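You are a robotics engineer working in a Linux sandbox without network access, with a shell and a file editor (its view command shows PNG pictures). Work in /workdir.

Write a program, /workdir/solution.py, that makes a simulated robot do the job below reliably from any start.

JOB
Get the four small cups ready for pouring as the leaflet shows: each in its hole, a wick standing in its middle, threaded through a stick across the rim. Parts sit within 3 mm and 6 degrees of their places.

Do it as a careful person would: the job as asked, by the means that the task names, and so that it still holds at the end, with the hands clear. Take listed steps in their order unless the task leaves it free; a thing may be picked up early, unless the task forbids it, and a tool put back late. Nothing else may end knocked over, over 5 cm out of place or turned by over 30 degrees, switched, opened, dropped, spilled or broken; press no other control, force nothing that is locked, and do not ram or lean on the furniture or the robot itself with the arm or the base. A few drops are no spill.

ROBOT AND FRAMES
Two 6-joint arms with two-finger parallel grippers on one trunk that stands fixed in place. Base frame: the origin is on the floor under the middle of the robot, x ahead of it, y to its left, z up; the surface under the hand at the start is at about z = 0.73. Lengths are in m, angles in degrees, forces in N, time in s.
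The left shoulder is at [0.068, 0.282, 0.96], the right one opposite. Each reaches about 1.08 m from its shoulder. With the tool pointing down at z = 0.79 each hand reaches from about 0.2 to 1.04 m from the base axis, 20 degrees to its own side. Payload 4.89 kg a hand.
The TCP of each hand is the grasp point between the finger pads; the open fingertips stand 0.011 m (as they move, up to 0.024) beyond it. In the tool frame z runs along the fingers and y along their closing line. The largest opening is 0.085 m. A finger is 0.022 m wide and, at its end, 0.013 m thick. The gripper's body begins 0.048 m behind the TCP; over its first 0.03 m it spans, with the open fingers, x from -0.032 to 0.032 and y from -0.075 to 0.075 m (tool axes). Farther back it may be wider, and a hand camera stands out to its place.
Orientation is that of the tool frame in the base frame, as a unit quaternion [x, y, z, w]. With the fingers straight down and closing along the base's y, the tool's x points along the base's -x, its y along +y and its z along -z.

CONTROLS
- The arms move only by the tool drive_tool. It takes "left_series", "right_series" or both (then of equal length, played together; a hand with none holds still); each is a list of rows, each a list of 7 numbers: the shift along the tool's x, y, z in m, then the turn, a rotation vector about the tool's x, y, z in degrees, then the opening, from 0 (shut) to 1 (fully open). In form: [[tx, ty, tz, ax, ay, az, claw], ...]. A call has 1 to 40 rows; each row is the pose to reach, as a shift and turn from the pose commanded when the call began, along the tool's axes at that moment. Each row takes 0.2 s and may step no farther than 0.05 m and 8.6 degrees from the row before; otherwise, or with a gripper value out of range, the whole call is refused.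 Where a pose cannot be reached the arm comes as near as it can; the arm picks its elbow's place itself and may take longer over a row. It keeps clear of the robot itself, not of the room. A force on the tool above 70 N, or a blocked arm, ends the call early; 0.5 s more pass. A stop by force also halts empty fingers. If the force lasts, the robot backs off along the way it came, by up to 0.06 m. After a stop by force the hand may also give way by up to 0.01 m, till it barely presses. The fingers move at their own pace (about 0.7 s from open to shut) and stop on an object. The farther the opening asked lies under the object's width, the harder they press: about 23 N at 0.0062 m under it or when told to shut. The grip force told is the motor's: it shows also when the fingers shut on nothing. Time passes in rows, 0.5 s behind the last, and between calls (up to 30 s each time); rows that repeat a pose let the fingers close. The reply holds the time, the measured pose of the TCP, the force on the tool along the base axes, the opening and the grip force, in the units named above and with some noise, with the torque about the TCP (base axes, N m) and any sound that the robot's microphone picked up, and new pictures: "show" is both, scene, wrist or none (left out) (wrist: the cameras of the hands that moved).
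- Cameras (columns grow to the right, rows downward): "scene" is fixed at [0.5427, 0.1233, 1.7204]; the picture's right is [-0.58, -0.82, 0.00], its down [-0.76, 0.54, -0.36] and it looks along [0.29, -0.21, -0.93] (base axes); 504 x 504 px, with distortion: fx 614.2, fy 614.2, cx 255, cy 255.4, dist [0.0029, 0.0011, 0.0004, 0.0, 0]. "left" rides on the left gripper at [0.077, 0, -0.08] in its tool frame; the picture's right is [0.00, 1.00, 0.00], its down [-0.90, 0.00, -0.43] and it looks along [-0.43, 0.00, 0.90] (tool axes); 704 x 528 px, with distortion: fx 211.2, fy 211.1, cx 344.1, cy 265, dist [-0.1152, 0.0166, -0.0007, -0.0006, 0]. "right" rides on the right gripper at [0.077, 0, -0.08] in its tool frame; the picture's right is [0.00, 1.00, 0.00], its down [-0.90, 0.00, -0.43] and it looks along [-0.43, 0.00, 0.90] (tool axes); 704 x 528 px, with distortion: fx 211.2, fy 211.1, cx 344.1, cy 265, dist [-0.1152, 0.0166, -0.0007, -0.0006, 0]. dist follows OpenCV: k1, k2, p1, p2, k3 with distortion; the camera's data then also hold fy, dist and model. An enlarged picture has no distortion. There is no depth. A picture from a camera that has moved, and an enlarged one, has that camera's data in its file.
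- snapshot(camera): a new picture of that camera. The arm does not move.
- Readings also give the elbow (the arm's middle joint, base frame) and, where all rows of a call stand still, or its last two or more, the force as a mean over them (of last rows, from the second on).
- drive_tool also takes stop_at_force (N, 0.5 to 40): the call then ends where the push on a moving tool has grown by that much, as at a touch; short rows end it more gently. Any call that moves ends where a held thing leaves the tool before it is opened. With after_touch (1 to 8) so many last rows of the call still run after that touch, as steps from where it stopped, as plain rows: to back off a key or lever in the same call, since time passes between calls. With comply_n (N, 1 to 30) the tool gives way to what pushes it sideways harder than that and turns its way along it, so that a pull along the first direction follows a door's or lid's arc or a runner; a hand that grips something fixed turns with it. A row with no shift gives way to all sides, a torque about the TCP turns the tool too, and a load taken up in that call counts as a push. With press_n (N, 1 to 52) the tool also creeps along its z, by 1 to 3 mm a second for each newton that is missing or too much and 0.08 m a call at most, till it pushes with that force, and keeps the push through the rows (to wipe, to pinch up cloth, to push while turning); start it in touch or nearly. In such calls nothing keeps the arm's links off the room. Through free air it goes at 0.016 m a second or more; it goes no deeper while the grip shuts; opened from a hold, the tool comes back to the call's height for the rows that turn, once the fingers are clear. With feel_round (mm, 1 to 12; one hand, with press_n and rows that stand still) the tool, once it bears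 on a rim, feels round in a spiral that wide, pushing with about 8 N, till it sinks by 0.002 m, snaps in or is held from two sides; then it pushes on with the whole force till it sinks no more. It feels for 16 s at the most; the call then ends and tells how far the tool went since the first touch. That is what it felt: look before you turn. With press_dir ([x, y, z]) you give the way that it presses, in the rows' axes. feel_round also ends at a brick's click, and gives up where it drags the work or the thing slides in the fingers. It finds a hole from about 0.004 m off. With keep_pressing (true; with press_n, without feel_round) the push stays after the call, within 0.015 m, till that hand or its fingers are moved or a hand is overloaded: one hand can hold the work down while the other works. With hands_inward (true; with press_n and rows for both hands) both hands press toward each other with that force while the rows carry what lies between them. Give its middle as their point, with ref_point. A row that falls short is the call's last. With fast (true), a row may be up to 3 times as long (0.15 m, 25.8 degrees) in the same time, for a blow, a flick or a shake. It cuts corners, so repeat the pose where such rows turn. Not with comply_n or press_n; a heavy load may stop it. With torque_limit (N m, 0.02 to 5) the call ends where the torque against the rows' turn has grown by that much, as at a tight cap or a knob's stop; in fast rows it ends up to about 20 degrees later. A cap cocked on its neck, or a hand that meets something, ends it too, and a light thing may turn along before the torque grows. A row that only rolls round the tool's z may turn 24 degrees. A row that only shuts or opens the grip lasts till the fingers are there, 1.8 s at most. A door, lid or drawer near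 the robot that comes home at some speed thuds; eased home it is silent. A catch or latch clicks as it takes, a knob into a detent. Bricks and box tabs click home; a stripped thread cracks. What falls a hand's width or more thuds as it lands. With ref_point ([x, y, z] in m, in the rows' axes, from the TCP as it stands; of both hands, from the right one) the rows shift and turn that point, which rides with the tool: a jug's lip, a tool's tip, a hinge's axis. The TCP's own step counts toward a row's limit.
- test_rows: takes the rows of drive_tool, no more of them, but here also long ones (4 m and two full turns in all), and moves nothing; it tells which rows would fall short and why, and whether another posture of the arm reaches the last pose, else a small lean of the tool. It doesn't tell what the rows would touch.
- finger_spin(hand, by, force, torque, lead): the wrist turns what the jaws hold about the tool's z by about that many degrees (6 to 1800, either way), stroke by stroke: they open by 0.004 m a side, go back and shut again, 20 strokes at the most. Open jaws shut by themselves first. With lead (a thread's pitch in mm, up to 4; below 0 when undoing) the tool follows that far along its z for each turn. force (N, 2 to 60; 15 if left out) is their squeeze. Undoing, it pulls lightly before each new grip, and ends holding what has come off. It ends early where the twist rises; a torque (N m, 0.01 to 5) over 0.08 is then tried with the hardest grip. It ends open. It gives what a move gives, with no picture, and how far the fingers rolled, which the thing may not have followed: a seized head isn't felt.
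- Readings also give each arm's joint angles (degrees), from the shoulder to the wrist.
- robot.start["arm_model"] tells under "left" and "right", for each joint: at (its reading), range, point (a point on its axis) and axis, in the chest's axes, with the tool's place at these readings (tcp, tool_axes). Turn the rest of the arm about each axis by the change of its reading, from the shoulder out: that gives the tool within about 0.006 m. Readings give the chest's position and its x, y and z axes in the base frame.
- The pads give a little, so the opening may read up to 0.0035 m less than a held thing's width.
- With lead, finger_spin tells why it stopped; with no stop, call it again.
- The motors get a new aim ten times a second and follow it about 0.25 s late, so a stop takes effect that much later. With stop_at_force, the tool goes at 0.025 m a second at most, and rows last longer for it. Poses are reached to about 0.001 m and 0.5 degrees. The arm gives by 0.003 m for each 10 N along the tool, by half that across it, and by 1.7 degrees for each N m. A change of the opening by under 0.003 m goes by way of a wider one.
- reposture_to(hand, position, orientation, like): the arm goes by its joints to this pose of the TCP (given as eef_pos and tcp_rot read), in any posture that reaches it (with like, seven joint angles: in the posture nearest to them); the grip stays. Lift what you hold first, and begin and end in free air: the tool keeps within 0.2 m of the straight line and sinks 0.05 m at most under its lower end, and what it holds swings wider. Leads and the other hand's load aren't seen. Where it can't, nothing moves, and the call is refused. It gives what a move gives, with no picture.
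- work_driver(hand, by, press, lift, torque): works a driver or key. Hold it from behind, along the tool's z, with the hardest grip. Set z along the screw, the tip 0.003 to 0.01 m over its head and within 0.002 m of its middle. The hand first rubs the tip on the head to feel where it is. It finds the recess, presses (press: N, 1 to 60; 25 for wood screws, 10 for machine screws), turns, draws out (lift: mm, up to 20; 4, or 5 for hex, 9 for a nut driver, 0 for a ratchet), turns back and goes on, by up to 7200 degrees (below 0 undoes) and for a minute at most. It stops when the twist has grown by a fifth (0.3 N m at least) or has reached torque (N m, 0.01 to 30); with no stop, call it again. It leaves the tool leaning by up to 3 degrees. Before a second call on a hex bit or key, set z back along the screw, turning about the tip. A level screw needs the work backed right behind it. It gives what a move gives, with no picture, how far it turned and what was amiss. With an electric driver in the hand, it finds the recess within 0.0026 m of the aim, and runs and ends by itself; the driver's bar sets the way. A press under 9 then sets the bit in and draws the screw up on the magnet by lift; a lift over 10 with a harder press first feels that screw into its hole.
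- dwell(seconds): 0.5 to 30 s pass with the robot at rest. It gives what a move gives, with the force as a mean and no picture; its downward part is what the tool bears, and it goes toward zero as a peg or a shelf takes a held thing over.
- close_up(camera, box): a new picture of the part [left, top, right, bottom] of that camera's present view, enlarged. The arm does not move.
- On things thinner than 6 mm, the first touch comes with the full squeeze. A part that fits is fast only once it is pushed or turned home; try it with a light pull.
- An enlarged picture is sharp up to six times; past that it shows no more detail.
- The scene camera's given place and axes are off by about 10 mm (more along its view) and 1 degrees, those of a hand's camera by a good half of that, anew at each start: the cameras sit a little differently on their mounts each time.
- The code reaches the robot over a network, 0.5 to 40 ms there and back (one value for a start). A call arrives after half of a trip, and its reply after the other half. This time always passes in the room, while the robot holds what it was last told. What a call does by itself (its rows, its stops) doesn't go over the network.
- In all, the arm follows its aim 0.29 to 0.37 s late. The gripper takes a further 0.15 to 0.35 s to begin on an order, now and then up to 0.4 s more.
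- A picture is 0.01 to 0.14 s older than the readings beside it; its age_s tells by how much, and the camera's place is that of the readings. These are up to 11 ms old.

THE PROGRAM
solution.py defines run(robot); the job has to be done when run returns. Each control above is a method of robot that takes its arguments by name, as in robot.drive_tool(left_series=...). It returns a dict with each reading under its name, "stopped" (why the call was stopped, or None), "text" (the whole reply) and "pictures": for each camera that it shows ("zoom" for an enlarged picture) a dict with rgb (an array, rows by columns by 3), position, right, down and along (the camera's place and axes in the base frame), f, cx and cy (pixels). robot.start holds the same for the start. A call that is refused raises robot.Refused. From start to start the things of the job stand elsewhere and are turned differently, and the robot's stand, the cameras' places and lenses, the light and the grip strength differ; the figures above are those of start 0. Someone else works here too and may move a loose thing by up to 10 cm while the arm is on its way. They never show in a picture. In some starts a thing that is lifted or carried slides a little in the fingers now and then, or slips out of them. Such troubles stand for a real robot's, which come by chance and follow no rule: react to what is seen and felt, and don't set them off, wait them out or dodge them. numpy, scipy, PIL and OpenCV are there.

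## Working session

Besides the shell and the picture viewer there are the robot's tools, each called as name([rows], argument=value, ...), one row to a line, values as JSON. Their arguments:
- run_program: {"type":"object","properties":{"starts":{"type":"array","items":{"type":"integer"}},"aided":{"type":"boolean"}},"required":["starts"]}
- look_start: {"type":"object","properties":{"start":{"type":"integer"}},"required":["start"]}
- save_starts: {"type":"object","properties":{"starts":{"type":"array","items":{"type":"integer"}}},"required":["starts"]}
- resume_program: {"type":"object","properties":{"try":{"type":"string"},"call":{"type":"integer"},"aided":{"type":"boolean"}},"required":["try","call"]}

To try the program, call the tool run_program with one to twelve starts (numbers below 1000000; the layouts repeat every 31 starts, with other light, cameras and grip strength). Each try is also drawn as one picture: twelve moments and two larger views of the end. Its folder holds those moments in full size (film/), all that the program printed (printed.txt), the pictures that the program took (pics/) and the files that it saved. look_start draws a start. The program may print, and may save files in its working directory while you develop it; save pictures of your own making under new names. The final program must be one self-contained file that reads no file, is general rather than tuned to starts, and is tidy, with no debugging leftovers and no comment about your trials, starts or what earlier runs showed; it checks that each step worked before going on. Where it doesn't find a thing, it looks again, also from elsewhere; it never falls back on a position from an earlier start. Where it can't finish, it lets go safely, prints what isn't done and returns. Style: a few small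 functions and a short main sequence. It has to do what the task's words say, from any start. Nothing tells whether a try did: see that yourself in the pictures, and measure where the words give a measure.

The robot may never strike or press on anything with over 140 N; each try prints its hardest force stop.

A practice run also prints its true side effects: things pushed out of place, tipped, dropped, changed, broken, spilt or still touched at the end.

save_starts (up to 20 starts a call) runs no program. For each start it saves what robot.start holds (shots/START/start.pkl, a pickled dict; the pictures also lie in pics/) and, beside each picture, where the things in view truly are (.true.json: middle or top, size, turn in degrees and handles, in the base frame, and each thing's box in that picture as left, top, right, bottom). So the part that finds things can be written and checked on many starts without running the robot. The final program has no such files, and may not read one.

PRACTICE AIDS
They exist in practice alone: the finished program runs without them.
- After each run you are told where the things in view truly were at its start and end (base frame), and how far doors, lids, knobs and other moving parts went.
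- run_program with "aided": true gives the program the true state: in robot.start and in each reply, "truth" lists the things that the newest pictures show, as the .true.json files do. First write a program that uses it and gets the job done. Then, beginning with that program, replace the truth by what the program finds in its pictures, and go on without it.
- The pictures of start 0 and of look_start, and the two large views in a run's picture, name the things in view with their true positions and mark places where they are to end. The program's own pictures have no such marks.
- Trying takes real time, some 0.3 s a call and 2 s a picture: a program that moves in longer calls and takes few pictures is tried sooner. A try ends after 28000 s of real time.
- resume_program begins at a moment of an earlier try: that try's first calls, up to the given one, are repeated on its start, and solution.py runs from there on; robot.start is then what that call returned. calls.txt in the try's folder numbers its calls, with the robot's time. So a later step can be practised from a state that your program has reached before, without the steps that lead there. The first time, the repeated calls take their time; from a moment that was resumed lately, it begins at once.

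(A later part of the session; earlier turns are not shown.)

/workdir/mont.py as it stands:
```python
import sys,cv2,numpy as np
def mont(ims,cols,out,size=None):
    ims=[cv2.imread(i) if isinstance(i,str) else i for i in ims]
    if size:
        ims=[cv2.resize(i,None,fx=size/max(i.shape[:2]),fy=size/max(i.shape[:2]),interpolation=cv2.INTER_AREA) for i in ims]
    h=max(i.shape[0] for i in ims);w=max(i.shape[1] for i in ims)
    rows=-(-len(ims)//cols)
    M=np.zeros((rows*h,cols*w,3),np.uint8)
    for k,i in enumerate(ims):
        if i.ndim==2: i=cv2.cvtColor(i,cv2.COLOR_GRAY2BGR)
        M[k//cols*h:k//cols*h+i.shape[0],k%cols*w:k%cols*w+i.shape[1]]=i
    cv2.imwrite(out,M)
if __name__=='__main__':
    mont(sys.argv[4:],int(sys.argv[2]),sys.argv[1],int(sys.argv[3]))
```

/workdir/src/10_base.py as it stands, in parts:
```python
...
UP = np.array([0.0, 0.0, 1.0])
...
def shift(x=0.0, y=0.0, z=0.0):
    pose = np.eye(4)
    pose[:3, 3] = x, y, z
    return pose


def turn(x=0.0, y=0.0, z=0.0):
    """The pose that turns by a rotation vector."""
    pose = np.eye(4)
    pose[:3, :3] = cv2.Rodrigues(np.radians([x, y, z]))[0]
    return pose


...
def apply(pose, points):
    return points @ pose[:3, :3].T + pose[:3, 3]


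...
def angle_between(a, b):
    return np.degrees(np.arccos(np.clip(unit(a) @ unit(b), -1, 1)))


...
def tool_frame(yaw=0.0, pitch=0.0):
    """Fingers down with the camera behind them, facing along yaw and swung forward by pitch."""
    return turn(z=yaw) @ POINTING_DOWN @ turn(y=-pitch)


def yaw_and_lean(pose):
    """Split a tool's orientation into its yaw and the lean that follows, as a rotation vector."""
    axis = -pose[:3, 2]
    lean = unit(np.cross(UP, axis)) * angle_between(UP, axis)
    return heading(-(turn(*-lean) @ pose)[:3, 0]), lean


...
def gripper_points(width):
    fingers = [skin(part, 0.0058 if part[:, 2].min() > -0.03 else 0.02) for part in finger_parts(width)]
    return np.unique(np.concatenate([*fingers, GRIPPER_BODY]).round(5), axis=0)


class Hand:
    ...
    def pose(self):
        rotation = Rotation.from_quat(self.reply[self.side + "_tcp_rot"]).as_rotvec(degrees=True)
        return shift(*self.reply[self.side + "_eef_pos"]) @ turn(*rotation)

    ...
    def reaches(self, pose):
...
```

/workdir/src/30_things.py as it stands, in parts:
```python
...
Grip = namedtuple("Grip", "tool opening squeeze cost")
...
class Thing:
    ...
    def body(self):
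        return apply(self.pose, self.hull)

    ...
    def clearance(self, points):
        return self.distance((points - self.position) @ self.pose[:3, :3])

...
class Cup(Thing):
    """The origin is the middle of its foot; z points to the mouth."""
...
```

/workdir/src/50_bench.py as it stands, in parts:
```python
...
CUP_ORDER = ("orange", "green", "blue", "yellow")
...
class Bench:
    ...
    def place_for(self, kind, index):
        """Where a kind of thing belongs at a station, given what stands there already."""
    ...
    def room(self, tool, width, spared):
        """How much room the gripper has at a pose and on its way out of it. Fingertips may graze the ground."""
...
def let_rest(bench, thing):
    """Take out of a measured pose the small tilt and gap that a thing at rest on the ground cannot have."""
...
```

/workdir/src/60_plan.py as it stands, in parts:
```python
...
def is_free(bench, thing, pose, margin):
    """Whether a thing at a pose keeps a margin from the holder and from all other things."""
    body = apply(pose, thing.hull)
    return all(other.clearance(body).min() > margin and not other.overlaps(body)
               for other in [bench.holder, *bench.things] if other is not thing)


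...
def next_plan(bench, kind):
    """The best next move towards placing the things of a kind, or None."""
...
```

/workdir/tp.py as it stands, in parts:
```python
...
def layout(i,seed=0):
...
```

View /workdir/runs/018_start17/film.png

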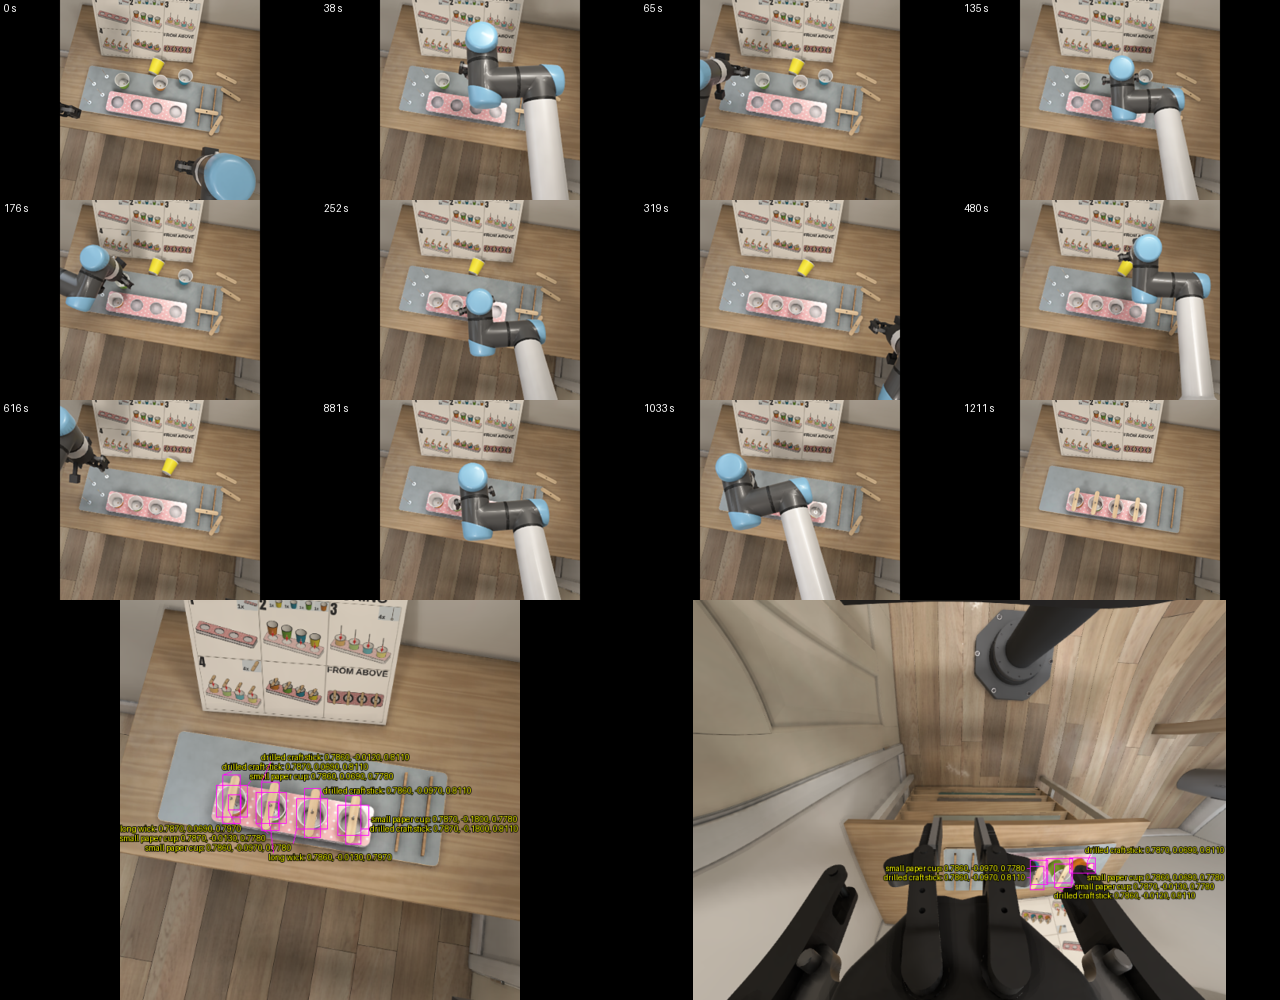

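```bash
cd /workdir && sed -n '56,62p;83,87p;108,115p;136,140p;161,200p' runs/018_start17/printed.txt | grep -v "see  holder" | cut -c1-220; echo; sed -n '64,71p;86,99p' runs/018_start29/printed.txt | cut -c1-220; grep -n "^1[4-5][0-9]\b" runs/018_start17/calls.txt | cut -c1-260 | head -30
```

```text
  => blue cup 2 True [-0.6 -0.1] new
    see  yellow cup [50, 51] True 0.85 (943.9 -54.9 753.8 y-14.5 t84.1) err [-0.2  0.5  1. ] true y-68.0 t83
  plan 2s c8.3 right yellow cup -> (889.9 -189.3 763.6 y-90.0 t84.0) grip [ 0.  0. 56.] open 76 yaw/lean -15 26 -> -90 21 call 143
    see  yellow cup [52] True 0.82 (943.9 -55.2 754.6 y-14.4 t84.1) err [-0.2  0.1  1.8] true y-68.0 t83
      stop: stopped in row 10 (right hand): the held thing left the tool; the commanded pose is now th [997.9 -67.2 761. ] [0.8, 0.8, 2.7]
      stop: stopped in row 8 (right hand): the held thing left the tool; the commanded pose is now the [995.5 -79.2 807.2] [-2.5, 1.2, 3.6]
Looking again: the right hand was stopped: stopped in row 8 (right hand): the held thing left the tool; the commanded pose is now the measured one.
    see  wick [75, 76] True 0.74 (899.1 147.1 738.3 y-0.0 t0.1) err [ 0.2  0.  -0.7] true y0.0 t0
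    see  wick [77, 78] True 0.67 (812.9 147.0 739.4 y-0.0 t0.0) err [-0.1  0.   0.4] true y0.0 t0
  stock 30s views 59 call 209 missing [0, 0, 0]
  plan none 1s
Looking again: no cup is found that can be taken.
    see  wick [101, 102] True 0.74 (899.1 147.1 738.9 y-0.0 t0.1) err [ 0.2  0.1 -0.1] true y0.0 t0
    see  wick [103, 104] True 0.68 (770.1 195.0 738.5 y0.0 t0.1) err [ 0.1 -0.  -0.5] true y0.0 t0
  stock 19s views 85 call 265 missing [0, 0, 0]
    see  yellow cup [105, 106] True 0.86 (945.6 -92.1 753.9 y-22.3 t84.8) err [-0.8  0.4  0.7] true y65.0 t84
  plan 2s c8.5 right yellow cup -> (889.9 -189.3 763.6 y-90.0 t84.0) grip [ 0.  0. 56.] open 76 yaw/lean -23 25 -> -90 21 call 270
    see  yellow cup [107] True 0.68 (945.3 -92.3 755.5 y-22.1 t84.8) err [-1.   0.1  2.3] true y65.0 t84
      stop: stopped in row 8 (right hand): the held thing left the tool; the commanded pose is now the [ 993.3 -128.   811.9] [-0.9, -0.6, 0.7]
Looking again: the right hand was stopped: stopped in row 8 (right hand): the held thing left the tool; the commanded pose is now the measured one.
    see  wick [130, 131] True 0.66 (770.0 194.8 739.0 y-0.0 t0.2) err [ 0.1 -0.3  0. ] true y0.0 t0
    see  wick [132, 133] True 0.68 (813.0 147.2 739.0 y-0.0 t0.1) err [ 0.   0.1 -0. ] true y0.0 t0
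  stock 27s views 114 call 336 missing [0, 0, 0]
  plan none 0s
Looking again: no cup is found that can be taken.
    see  wick [156, 157] True 0.71 (856.0 195.1 738.9 y-0.0 t0.1) err [ 0.1  0.  -0.1] true y0.0 t0
    see  wick [158, 159] True 0.67 (769.7 195.0 739.4 y0.0 t0.1) err [-0.2  0.   0.4] true y0.0 t0
  stock 28s views 140 call 392 missing [0, 0, 0]
    see  yellow cup [160, 161] True 0.85 (954.8 -111.9 753.8 y-17.1 t84.8) err [0.3 0.2 0.6] true y73.0 t84
  plan 2s c11.3 right yellow cup -> (889.9 -189.3 763.6 y-90.0 t84.0) grip [ 0.  0. 40.] open 76 yaw/lean -18 25 -> -90 21 call 397
    see  yellow cup [162] True 0.68 (954.4 -112.0 755.5 y-17.6 t84.8) err [-0.2 -0.4  2.3] true y73.0 t84
    picked w51.0 f2.7 vs plan [-2.6 -0.1  0.4]
    see held yellow cup [163] True 0.66 (946.4 -145.1 881.3 y48.9 t82.9) err [-0.1 -0.8  2.1] true y73.0 t84 in-hand change [ 0.9 -0.4  1.3] [-0.3 -1.9 -0.8] w51.0
    see held yellow cup [164] True 0.82 (890.6 -190.1 792.0 y-97.1 t84.8) err [-0.4 -0.9  0.8] true y-2.0 t85 in-hand change [0.3 0.4 0.8] [0.9 0.6 0. ] w51.0
    release at [-0. -0. -1.] touch call 413
    see  yellow cup [165, 166] True 0.79 (887.5 -189.7 761.8 y-90.4 t83.3) err [-0.2  0.5  0.5] true y-2.0 t84
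  plan 0s c2.7 right yellow cup -> 3 grip [ 0.  0. 62.] open 73 yaw/lean -91 53 -> 30 30 call 419
    see  yellow cup [167] True 0.62 (887.1 -190.9 762.8 y-91.1 t83.3) err [-0.5 -0.6  1.4] true y-2.0 t84
    picked w54.7 f1.6 vs plan [0.  0.  0.1]
    see held yellow cup [168] True 0.76 (887.4 -188.0 878.5 y-90.7 t83.7) err [-0.1  0.2 -1.1] true y-1.0 t84 in-hand change [-1.6  0.1  1.7] [ 0.2  0.4 -0.3] w54.7
    see held yellow cup [169] True 0.70 (786.3 -179.7 778.5 y29.7 t0.1) err [0.4 0.3 0.5] true y114.0 t0 in-hand change [-0.  -0.  -0.5] [-0.  -0.1  0.1] w54.7
    release at [-0.1 -0.2 -1.2] touch call 433
    see  yellow cup [170, 171] True 0.64 (786.6 -179.2 748.1 y29.7 t0.0) err [-0.4  0.8  1.1] true y114.0 t0
  => yellow cup 3 True [-0.3  0.1] new
  plan 0s c1.3 left wick -> 3 grip [ 0.  0. 90.] open 18 yaw/lean -15 20 -> -45 20 call 439
    see  wick [172] True 0.74 (812.2 147.2 740.0 y-0.0 t0.0) err [-0.8  0.2  1. ] true y0.0 t0
    picked w2.2 f15.2 vs plan [ 0.1  0.4 -0.8]
    see held wick [173] True 0.78 (813.2 147.0 858.8 y-15.0 t1.2) err [ 1.1 -0.1  0.8] true y1.0 t0 in-hand change [ 0.3 -0.   0.6] [ 0.3  1.3 -0.1] w2.2
    see held wick [174] True 0.74 (787.0 -179.6 819.0 y-45.0 t0.4) err [ 0.3 -0.8 -0. ] true y-28.0 t1 in-hand change [ 0.2 -0.1  0.1] [ 0.2  0.5 -0. ] w2.2
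    see  yellow cup [174] True 0.68 (786.1 -179.7 748.1 y29.7 t0.0) err [-0.9  0.3  1.1] true y114.0 t0
    release at [ 0.3  0.1 -0.6] touch call 454
    see  yellow cup [175, 176] True 0.67 (786.3 -179.3 748.1 y29.7 t0.0) err [-0.7  0.7  1.1] true y114.0 t0
    see  wick [175, 176] True 0.69 (787.4 -179.9 753.1 y-45.0 t0.0) err [-0.6  0.1  1.1] true y-27.0 t0
  => yellow cup 3 True [-0.5 -0.3] old
  => wick 3 True [ 0.6 -0.8] new
  plan 0s c0.9 left wick -> 2 grip [ 0.  0. 90.] open 18 yaw/lean -15 10 -> -30 10 call 460
    see  wick [177] True 0.69 (898.1 147.1 740.0 y0.0 t0.0) err [-0.9  0.1  1. ] true y0.0 t0
    picked w2.3 f15.1 vs plan [ 0.6 -0.1  0.1]
    see held wick [178] True 0.85 (899.2 146.0 856.6 y-14.9 t1.0) err [ 0.9 -0.2  0.6] true y1.0 t0 in-hand change [ 0.4 -0.1  0.5] [ 0.   0.9 -0. ] w2.3
    see held wick [179] True 0.73 (785.9 -96.1 819.6 y-29.5 t0.5) err [ 1.3 -0.2  0.6] true y-13.0 t1 in-hand change [-0.2 -0.1  0.5] [ 0.1  0.4 -0. ] w2.3
    see  blue cup [179] True 0.65 (786.1 -96.5 748.1 y30.1 t0.0) err [0.1 0.5 1.1] true y-129.0 t0
    release at [-0.4  0.6 -1.2] touch call 473

    see  holder [57, 58] True 0.84 (737.7 -105.0 767.1 y-0.2 t0.0) err [0.7 0.  0.1] true y-90.0 t0
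    see  yellow cup [57, 58] True 0.72 (736.8 -230.5 747.2 y29.7 t0.0) err [-0.2  0.5  0.2] true y120.0 t0
  => yellow cup 3 True [-0.5 -1. ] new
  plan 0s c1.3 left wick -> 3 grip [ 0.  0. 90.] open 18 yaw/lean -15 20 -> -45 20 call 183
    see  wick [59] True 0.76 (849.0 97.3 739.1 y-0.0 t0.0) err [-0.   0.3  0.1] true y0.0 t0
    picked w2.3 f32.7 vs plan [-0.3 -0.4  0.7]
    see held wick [60] True 0.64 (834.9 103.1 858.0 y-15.0 t10.4) err [-5.3  2.  21.3] true y8.0 t0 in-hand change [13.4 -0.2 -5.2] [ 0.1 10.4  0. ] w2.3
Looking again: the way down for the wick is blocked.
    found stick (919.9 -415.3 736.3 y-51.6 t6.7) err [-1.1 -1.3  0.3] true y128.0 t8
    found stick (683.9 -374.3 739.8 y27.8 t0.4) err [-0.1 -0.3 -0.2] true y-152.0 t0
    found wick (805.8 144.6 739.6 y-0.0 t0.2) err [-0.3 -0.6  0.6] true y0.0 t0
    found wick (719.6 144.9 739.4 y-0.0 t0.1) err [-0.3 -0.1  0.4] true y0.0 t0
    found wick (762.6 96.8 739.5 y-0.0 t0.4) err [-0.6 -0.3  0.5] true y0.0 t0
    found wick (657.5 -282.9 729.9 y-0.0 t0.2) err [-0.7  0.1 -0.1] true y-22.0 t0
    found wick (1000.6 -212.1 729.9 y-0.0 t1.4) err [343.1  71.9  -0.1] true y-22.0 t0
    see  wick [81, 82] True 0.35/0.86 (805.9 145.1 739.4 y-0.0 t0.1) err [-0.2  0.1  0.4] true y0.0 t0
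    see  wick [83, 84] True 0.85 (719.8 145.4 739.6 y-0.0 t0.1) err [-0.3  0.4  0.6] true y0.0 t0
    see  wick [85, 86] True 0.84 (763.0 97.1 739.1 y-0.0 t0.1) err [-0.1  0.1  0.1] true y0.0 t0
    see  wick [87, 88] True 0.85 (658.0 -282.6 729.7 y-0.0 t0.0) err [ 0.1  0.4 -0.3] true y-22.0 t0
  stock 84s views 69 call 260 missing [0, 0, 1]
    found stick (873.1 -459.1 733.8 y51.3 t21.9) err [ 0.1 -0.1 -2.2] true y52.0 t31
  stock 5s views 89 call 285 missing [0, 0, 0]
140:140 263.4 s drive_tool
141:141 263.5 s close_up
142:142 265.4 s drive_tool
143:143 265.4 s close_up
144:144 269.9 s drive_tool
145:145 276.3 s drive_tool
146:146 276.3 s close_up
147:147 278.7 s drive_tool
148:148 281.0 s drive_tool
149:149 286.9 s drive_tool
150:150 288.1 s drive_tool
151:151 290.1 s drive_tool
152:152 291.5 s drive_tool
153:153 293.9 s drive_tool
154:154 295.1 s drive_tool
155:155 296.3 s drive_tool
156:156 297.9 s drive_tool
157:157 300.7 s drive_tool
158:158 300.8 s close_up
159:159 302.7 s drive_tool
```

```bash
cd /workdir && cat dv.py | head -70; sed -n '71,76p' runs/018_start29/printed.txt | cut -c1-220; sed -n '183,200p' runs/018_start29/calls.txt; python3 dv.py 018_start29 2 600 59 60 61 62
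```

```text
import glob,pickle,time,sys
exec(compile(''.join(open(f).read() for f in sorted(glob.glob('/workdir/src/*.py'))),'src','exec'))
from mont import mont
np.set_printoptions(precision=2,suppress=True,linewidth=170)
class FH:
    def __init__(s,side): s.side=side;s.sign=np.sign(SHOULDERS[side][1]);s.mount_error=np.eye(4);s.calibrated=True;s.width=0.085;s.load=None;s.wall=-np.inf
    reaches=Hand.reaches;facing=Hand.facing
class Log:
    def __init__(s,run):
        s.L=pickle.load(open(glob.glob(f'/workdir/runs/{run}/log.pkl')[0],'rb'));s.hands={k:FH(k) for k in('left','right')}
        for e in s.L: s.hands[e['side']].mount_error=e['mount']
    def __len__(s): return len(s.L)
    def __getitem__(s,k):
        if isinstance(k,slice): return [s[i] for i in range(*k.indices(len(s.L)))]
        e=s.L[k];h=s.hands[e['side']];h.width=e['width'];p=dict(e['pic']);p['rgb']=cv2.imdecode(p['jpg'],1)
        v=View(p,h,e['tool']);v.e=e;v.rgb=p['rgb'];v.index=k;return v
def fits(v):
    out=[]
    for n,P,w in v.e.get('fits',[]):
        t=Cup('blue',P) if n=='Cup' else globals()[n](P);t.narrowing=w;out.append(t)
    return out
def draw(v,things=None,s=1,crop=False,mask=True):
    things=fits(v) if things is None else things
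    im=cv2.resize(v.rgb[:,:,::-1],None,fx=s,fy=s,interpolation=cv2.INTER_CUBIC).copy();A=[]
    if mask:
        for c in cv2.findContours(v.clear,cv2.RETR_LIST,cv2.CHAIN_APPROX_SIMPLE)[0]: cv2.polylines(im,[(c*s).astype(np.int32)],True,(255,255,0),1)
    for t in things:
        P=apply(t.pose,t.edges(apply(inverse(t.pose),v.eye))[0]);U=(v.pixels(P)+.5)*s-.5;A.append(U)
        for u in U:
            if abs(u).max()<1e4: cv2.circle(im,tuple(int(round(a*16)) for a in u),18,(255,0,0),-1,cv2.LINE_AA,4)
    if crop and A:
        A=np.vstack(A);a=np.clip(A.min(0)-25,0,None).astype(int);b=np.clip(A.max(0)+25,30,None).astype(int);c=im[a[1]:b[1],a[0]:b[0]]
        if c.size: im=c.copy()
    cv2.putText(im,str(v.index),(5,25),0,0.9,(255,0,255),2)
    return im
def pp(T): return '%.1f %.1f %.1f yaw %.2f tilt %.1f'%(*T[:3,3]*1000,heading(T[:3,0]),angle_between(T[:3,2],UP))
def bench_of(L):
    b=Bench.__new__(Bench);b.hands=list(L.hands.values());b.holder,b.board,b.leaflet=Holder(),Board(),Leaflet();b.loose=[];b.stations=[{} for _ in range(4)];b.at_work=None
    c=[t['centre'] for e in L.L for t in e['truth'] if 'holder' in t['name']]
    if c: b.holder.pose=shift(*c[0][:2],0.767)
    return b
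def sweeps(L,k,k2=None):
    k2=k+9 if k2 is None else k2
    return [dict(above=L[a:a+3],slanting=L[a+3:a+6]) for a in(k,k2)]
if __name__=='__main__':
    L=Log(sys.argv[1]);ks=[int(k) for a in sys.argv[4:] for k in (range(*map(int,a.split(':'))) if ':' in a else [a])]
    mont([draw(L[k]) for k in ks],int(sys.argv[2]),'/workdir/v/a.png',int(sys.argv[3]))
Looking again: the way down for the wick is blocked.
    release at [-93.1 -38.9  32. ] touch call 198
    see  holder [61, 62] True 0.87 (736.7 -104.9 767.1 y-0.2 t0.0) err [-0.3  0.1  0.1] true y-90.0 t0
    see  orange cup [61, 62] True 0.64 (737.2 19.8 747.1 y30.0 t0.0) err [ 0.2 -0.2  0.1] true y2.0 t0
  => orange cup 0 True [0.2 0.2] old
    see  holder [63, 64] True 0.86 (736.9 -105.0 767.1 y-0.1 t0.0) err [-0.1  0.   0.1] true y-90.0 t0
183 331.2 s close_up
184 334.9 s drive_tool
185 339.5 s drive_tool
186 342.2 s drive_tool
187 342.2 s close_up
188 343.7 s drive_tool
189 345.9 s drive_tool
190 348.0 s drive_tool
191 349.8 s drive_tool
192 352.4 s drive_tool
193 352.4 s close_up
194 355.9 s drive_tool
195 358.6 s drive_tool
196 360.6 s drive_tool
197 362.6 s drive_tool
198 369.1 s drive_tool
199 370.7 s drive_tool
200 373.1 s drive_tool
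```

View /workdir/v/a.png

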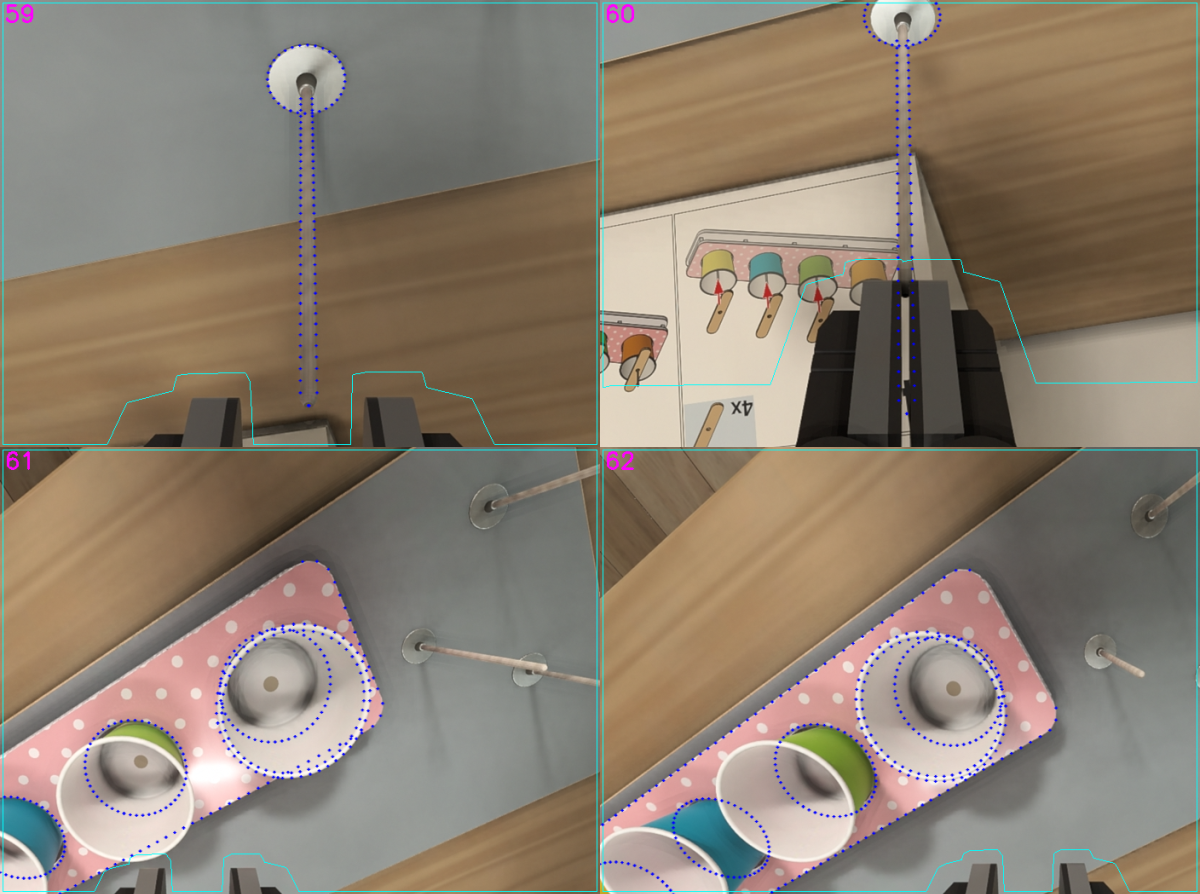

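```bash
cd /workdir && grep -n "level\|found yellow" runs/018_start17/printed.txt | cut -c1-200; cat > t20.py <<'E'
from tp import *
# lying cups anywhere
rs=np.random.RandomState(int(sys.argv[1]));mode=sys.argv[3] if len(sys.argv)>3 else ''
bad=0
for n in range(int(sys.argv[2])):
    i=17 if mode=='17' else rs.randint(31);b=layout(i);H=b.holder.position
    b.loose=[t for t in b.loose if not isinstance(t,Cup)]
    k=rs.randint(4)
    for j in range(4):
        if j!=k: x=Cup(CUP_ORDER[j]);x.pose=b.place_for(Cup,j);b.stations[j][Cup]=x
    while True:
        p=np.r_[H[:2]+[rs.uniform(-0.1,0.23),rs.uniform(-0.2,0.25)],0.73];yaw=rs.uniform(-180,180)
        if mode=='17': p[:2]=0.974+rs.uniform(-0.005,0.015),rs.uniform(-0.15,0.05);yaw=rs.uniform(-40,40)
        if mode=='far': p[0]=H[0]+rs.uniform(0.18,0.22)
        w=Cup(CUP_ORDER[k],shift(*p)@turn(z=yaw)@turn(y=82.4)@shift(z=-0.031))
        w.pose=shift(z=0.73-w.body[:,2].min())@w.pose
        if b.board.clearance(w.body).min()<0.0:
            w.pose=shift(z=0.009)@w.pose
            lo=w.body[w.body[:,2]<0.7405]
            if b.board.clearance(lo-0.003*UP).max()>0: continue
        if is_free(b,w,w.pose,0.001) and b.leaflet.clearance(w.body).min()>0 and w.body[:,0].min()>H[0]-0.135: break
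    w.examined=True;b.loose.append(w);out=[];t0=time.time()
    for _ in range(5):
        q=next_plan(b,Cup)
        if q is None: out.append('NONE');bad+=1;break
        y,l=yaw_and_lean(q.start@q.grip.tool);y2,l2=yaw_and_lean(q.goal@q.grip.tool)
        out.append('%s%s c%.1f z%.0f %.0f/%.0f->%.0f/%.0f %s'%(q.hand.side[0],q.thing.name[0],q.cost,q.grip.tool[2,3]*1000,y,np.linalg.norm(l),y2,np.linalg.norm(l2),'OK' if q.station is not None else ''))
        if q.station is not None: break
        q.thing.pose=q.goal;let_rest(b,q.thing)
    print(i,(H[:2]*1000).round(),((p-H)[:2]*1000).round(),round(yaw),'%.0fs'%(time.time()-t0),' | '.join(out),flush=True)
print('bad',bad)
E
(python3 t20.py 0 16 17 > o1.txt &  python3 t20.py 1 24 far > o2.txt; wait); cat o1.txt o2.txt
```

```text
4:  level Board 0.57 (835.0 -70.1 740.0 y-0.0 t0.0)
5:  level Leaflet 0.61 (1014.8 -14.0 734.0 y4.9 t0.0)
9:    found yellow cup (943.4 -54.9 752.9 y41.0 t83.1) err [-0.8  0.4  0.6] true y-68.0 t83
72:    found yellow cup (945.2 -92.7 752.4 y-28.1 t84.9) err [-1.1  0.  -0.8] true y65.0 t84
97:    found yellow cup (945.7 -92.1 752.6 y-18.7 t84.0) err [-0.8  0.3 -0.2] true y65.0 t84
125:    found yellow cup (954.3 -112.2 752.6 y-10.7 t85.0) err [-0.1 -0.2 -0.6] true y73.0 t84
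150:    found yellow cup (954.3 -111.9 753.0 y45.2 t84.8) err [-0.2  0.1 -0.2] true y73.0 t84
17 [787. -55.] [192.  67.] -2 1s NONE
17 [787. -55.] [191.  61.] -31 1s NONE
17 [787. -55.] [184.  -0.] -25 2s ro c9.2 z56 -26/27->-60/21  | ro c3.5 z56 -52/48->-30/38 OK
17 [787. -55.] [194.  27.] 9 0s NONE
17 [787. -55.] [197.  27.] -14 0s NONE
17 [787. -55.] [186. -63.] 12 2s rb c9.1 z56 12/23->-60/21  | rb c3.8 z56 -52/48->45/38 OK
17 [787. -55.] [189.  40.] -15 0s NONE
17 [787. -55.] [184.  73.] -32 0s NONE
17 [787. -55.] [191. -91.] -5 2s rg c8.8 z56 -5/33->90/31  | lg c3.1 z62 99/55->-30/30 OK
17 [787. -55.] [188. -12.] -35 0s NONE
17 [787. -55.] [195.  73.] -19 0s NONE
17 [787. -55.] [194.  23.] 6 0s NONE
17 [787. -55.] [188.  98.] 7 1s NONE
17 [787. -55.] [190.  26.] -38 0s NONE
17 [787. -55.] [197.  81.] -32 0s NONE
17 [787. -55.] [195.  35.] -5 0s NONE
bad 13
5 [737. -55.] [ 186. -200.] -71 2s ry c7.7 z56 109/7->87/17  | ry c2.5 z62 -90/54->30/30 OK
16 [737.  -5.] [201. -11.] 165 2s lg c4.1 z56 -15/22->75/60  | rg c0.6 z62 30/0->30/0 OK
4 [787.  -5.] [191. 245.] 89 2s lw c0.5 z90 -15/10->-30/10  | NONE
23 [737. -55.] [192.   2.] 147 0s ry c3.2 z56 147/37->45/45 OK
23 [737. -55.] [ 188. -191.] 64 5s rs c2.9 z24 19/4->90/8  | rs c3.3 z24 -90/8->90/8  | NONE
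2 [737.  -5.] [ 186. -176.] 27 1s rb c7.4 z56 26/17->60/6  | lb c2.7 z62 51/55->-30/30 OK
10 [737.  -5.] [197. -79.] 143 0s rb c4.5 z56 -37/37->90/45 OK
9 [737.  45.] [189.  60.] -33 2s lo c9.8 z40 -32/17->60/6  | lo c2.9 z56 60/46->-30/38 OK
7 [737.  -5.] [202.  64.] 169 0s ly c3.6 z56 -16/26->-135/60 OK
29 [ 737. -105.] [196. -95.] 111 0s ry c3.6 z56 111/44->30/38 OK
16 [737.  -5.] [190.  56.] -107 0s rb c4.4 z56 73/37->90/45 OK
19 [737. -55.] [ 199. -192.] -155 0s ry c3.3 z56 25/22->-45/60 OK
15 [ 737. -105.] [203. -57.] 176 0s ry c3.4 z56 1/26->-45/60 OK
30 [787.  45.] [191. 135.] 61 1s NONE
17 [787. -55.] [210.  83.] -104 0s NONE
16 [737.  -5.] [206. 162.] -110 1s NONE
16 [737.  -5.] [196. 212.] 51 1s lw c0.2 z90 -15/0->-30/0  | NONE
18 [737. -55.] [185. 233.] -117 0s lb c4.2 z56 -117/44->-45/38 OK
11 [ 787. -105.] [203. -45.] 158 0s ro c4.8 z56 -22/22->120/60 OK
30 [787.  45.] [187. 202.] 28 1s ly c11.2 z56 27/17->90/6  | ly c3.1 z62 99/55->-30/30 OK
20 [ 787. -105.] [ 195. -200.] 172 0s ro c5.0 z56 -3/26->120/60 OK
21 [737.  -5.] [214.  64.] 90 0s NONE
1 [737. -55.] [196. -28.] -32 1s rb c9.9 z40 -31/17->-60/6  | rb c2.7 z62 -51/55->30/30 OK
26 [737.  45.] [191. 207.] 59 1s lw c0.2 z90 -15/0->-15/0  | NONE
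bad 8
```

```bash
cd /workdir && cat > t21.py <<'E'
from tp import *
b=layout(17);b.leaflet.pose=shift(1.0148,-0.014,0.734)@turn(z=4.9)
print([t for t in json.load(open('shots/17/pics/000_scene.true.json'))['things'] if 'leaf' in t['name']])
w=Cup('yellow',shift(0.9439,-0.0549,0.7538)@turn(z=-14.5)@turn(y=84.1));b.loose=[w]
print('cup-leaflet',b.leaflet.clearance(w.body).min())
for z in (0.056,0.04,0.025):
  for sw in (45,60,75,90,105,120,135):
    out=[]
    for hand in b.hands:
      for sign in (1,-1):
        g=Grip(shift(z=z)@tool_frame(0,sign*sw),0.076 if z>0.03 else 0.07,0.05,0)
        for spin in w.spins:
            tool=w.pose@spin@g.tool
            if tool[2,2]<-0.5 and abs(tool[2,1])<0.4 and abs(yaw_and_lean(tool)[0])<165:
                P=apply(tool,gripper_points(g.opening))
                if hand.reaches(tool): out.append('%s y%.0f l%.0f r%.1f'%(hand.side[0],yaw_and_lean(tool)[0],angle_between(-tool[:3,2],UP),1000*b.room(tool,g.opening,[w])))
    print(z,sw,out)
E
python3 t21.py
```

```text
[]
cup-leaflet 0.007102713086483359
0.056 45 []
0.056 60 []
0.056 75 []
0.056 90 []
0.056 105 ['r y-16 l26 r3.5']
0.056 120 []
0.056 135 []
0.04 45 []
0.04 60 []
0.04 75 []
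0.04 90 []
0.04 105 ['r y-16 l26 r0.4']
0.04 120 []
0.04 135 []
0.025 45 []
0.025 60 []
0.025 75 []
0.025 90 []
0.025 105 ['r y-15 l21 r11.1', 'r y-16 l26 r-9.5']
0.025 120 []
0.025 135 []
```

```bash
cd /workdir && for f in runs/*/printed.txt; do grep -B3 "hand was stopped" $f | grep "stop:\|see\|plan" | tail -n 6 | cut -c1-175 | sed "s#^#$(dirname $f | cut -c6-) #; s/; the commanded pose is now th.\?//; s/stopped in //"; done | grep -v "plan\|see" | head -40; echo; grep -h "see held" runs/01[2-8]*/printed.txt | python3 -c "
import sys,re
import numpy as np
for l in sys.stdin:
    m=re.search(r'in-hand change \[(.*?)\] \[(.*?)\]',l)
    if m:
        a=np.array(m.group(1).split(),float);b=np.array(m.group(2).split(),float)
        if np.abs(a).max()>3.5 or np.abs(b).max()>4 or 'False' in l: print(l.strip()[:200])
"
```

```text
011_start17       stop: row 3 (right hand): the held thing left the tool [ 688.3 -209.3  760. ] [0.9, 1.0, 2.5]
011_start17       stop: row 7 (right hand): the held thing left the tool [ 683.  -201.6  793.6] [-0.8, 0.1, -0.5]
011_start19       stop: row 8 (right hand): the held thing left the tool [846.2 -14.3 848.5] [0.7, -0.1, -1.8]
011_start22       stop: row 2 (left hand): the held thing left the tool  [736.6 120.4 809.9] [0.2, -0.6, 1.1]
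013_start2       stop: row 8 (right hand): the held thing left the tool [ 948.  -278.7  849.6] [0.9, -1.8, -1.7]
013_start2       stop: row 11 (left hand): the held thing left the tool [ 714.5 -195.5  894.1] [-0.6, 1.0, 1.7]
013_start4       stop: row 6 (left hand): the held thing left the tool  [ 705.2 -182.4  889.5] [0.1, 0.5, -0.7]
013_start4       stop: row 8 (right hand): the held thing left the tool [ 809.2 -187.3  890.4] [-0.6, 0.3, 0.1]
016_start8       stop: row 9 (right hand): the held thing left the tool [ 888.7 -148.6  875.8] [1.5, 0.9, -2.0]
017_start8       stop: row 8 (left hand): the held thing left the tool  [845.8  36.4 846.3] [1.2, 0.2, -2.7]
018_start17       stop: row 10 (right hand): the held thing left the tool[997.9 -67.2 761. ] [0.8, 0.8, 2.7]
018_start17       stop: row 8 (right hand): the held thing left the tool [995.5 -79.2 807.2] [-2.5, 1.2, 3.6]
018_start17       stop: row 8 (right hand): the held thing left the tool [ 993.3 -128.   811.9] [-0.9, -0.6, 0.7]

see held orange cup [33] True 0.63 (934.7 -134.6 853.3 y15.0 t1.3) err [ 3.1  1.4 -1.8] true y0.0 t0 in-hand change [-3.7  0.3  2.4] [ 0.2 -1.3 -0.1] w55.3
see held green cup [40] True 0.68 (847.8 117.0 853.6 y-15.0 t1.2) err [ 2.3 -0.6 -1.4] true y39.0 t0 in-hand change [-3.6  0.3  3.2] [ 0.3 -1.3  0. ] w55.2
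see held stick [301] True 0.40 (711.3 -203.8 846.2 y94.1 t18.6) err [  6.3 -13.8 114.2] true y-83.0 t0 in-hand change [18.  -4.5  8. ] [ -0.5 -18.6   2.2] w11.2
see held green cup [39] True 0.65 (867.1 60.0 865.8 y-30.0 t21.6) err [10.1 -5.5  7.6] true y41.0 t0 in-hand change [-23.    0.9  -9.9] [ -0.4 -21.7  -0.1] w55.1
see held green cup [40] True 0.67 (714.3 0.6 773.5 y-30.1 t20.6) err [ 0.9  0.4 -3.5] true y42.0 t21 in-hand change [20.2 -0.8 12.5] [ 0.6 20.8  0.1] w55.1
see held yellow cup [55] True 0.57 (873.1 6.5 880.7 y30.1 t37.5) err [14.1  8.4 16.3] true y120.0 t2 in-hand change [-34.7   1.8 -23.8] [ -1.4 -37.4  -0.7] w54.6
see held yellow cup [56] True 0.62 (701.7 -200.6 775.7 y30.1 t35.6) err [ 0.3  1.5 -4.1] true y119.0 t37 in-hand change [31.4  0.1 25.5] [ 0.6 35.7 -0.4] w54.6
see held yellow cup [98] True 0.57 (613.9 -220.2 853.4 y15.2 t1.1) err [ 2.3  1.7 -3.6] true y103.0 t0 in-hand change [-3.6  0.9  3.5] [ 0.1 -1.1 -0.1] w54.6
see held wick [92] False 0.19 (863.4 94.7 856.7 y-120.0 t0.0) err [ 0.4  0.7 -0.3] true y68.0 t0 in-hand change [-0.1  0.4 -0.5] [ 0.  -0.1 -0.1] w2.7
see held wick [122] False 0.18 (892.2 21.6 856.3 y-105.0 t0.0) err [0.2 0.6 0.3] true y85.0 t0 in-hand change [-0.4 -0.  -0.3] [ 0.1 -0.1 -0.1] w2.4
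see held wick [152] False 0.19 (886.3 22.9 859.0 y-105.0 t0.0) err [ 0.3 -0.1  0. ] true y87.0 t0 in-hand change [-0.4  0.1 -0.5] [ 0.1 -0.2 -0. ] w2.4
see held wick [182] False 0.19 (891.6 17.4 856.4 y-105.0 t0.0) err [0.6 0.4 0.4] true y90.0 t0 in-hand change [-0.1 -0.2 -0.4] [ 0.1 -0.  -0. ] w2.5
see held wick [212] False 0.20 (894.6 18.0 857.1 y-105.1 t0.3) err [-0.1  0.1  0.1] true y92.0 t0 in-hand change [ 0.  -0.  -0.2] [ 0.1 -0.  -0. ] w2.0
see held wick [242] False 0.20 (888.9 22.8 857.8 y-105.0 t0.0) err [-0.1 -0.2 -0.2] true y93.0 t0 in-hand change [-0.4  0.  -0.4] [ 0.  -0.1 -0.1] w2.5
see held wick [272] False 0.19 (887.1 22.4 858.1 y-105.0 t0.0) err [-0.9  0.4  0.1] true y92.0 t0 in-hand change [-0.1 -0.3 -0.1] [ 0.1 -0.1 -0.1] w2.4
see held wick [302] False 0.22 (889.3 18.8 854.0 y-105.0 t0.0) err [0.3 0.8 0. ] true y93.0 t0 in-hand change [-0.1 -0.  -0.3] [ 0.1 -0.2 -0. ] w2.5
see held wick [332] False 0.13 (890.3 19.4 858.1 y-105.0 t0.0) err [0.3 0.4 0.1] true y93.0 t0 in-hand change [ 0.4  0.  -0.3] [-0.  -0.1 -0. ] w2.5
see held wick [362] False 0.13 (891.2 19.4 855.7 y-105.0 t0.0) err [ 0.2  0.4 -0.3] true y94.0 t0 in-hand change [ 0.1 -0.1  0. ] [ 0.  -0.  -0.1] w2.3
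see held wick [60] True 0.64 (834.9 103.1 858.0 y-15.0 t10.4) err [-5.3  2.  21.3] true y8.0 t0 in-hand change [13.4 -0.2 -5.2] [ 0.1 10.4  0. ] w2.3
see held stick [124] True 0.85 (916.8 -416.4 862.7 y-52.3 t5.5) err [-0.2 -0.4 -0.3] true y128.0 t11 in-hand change [ 0.6 -0.3  0.4] [ 4.5 -0.5 -0.3] w18.2
```

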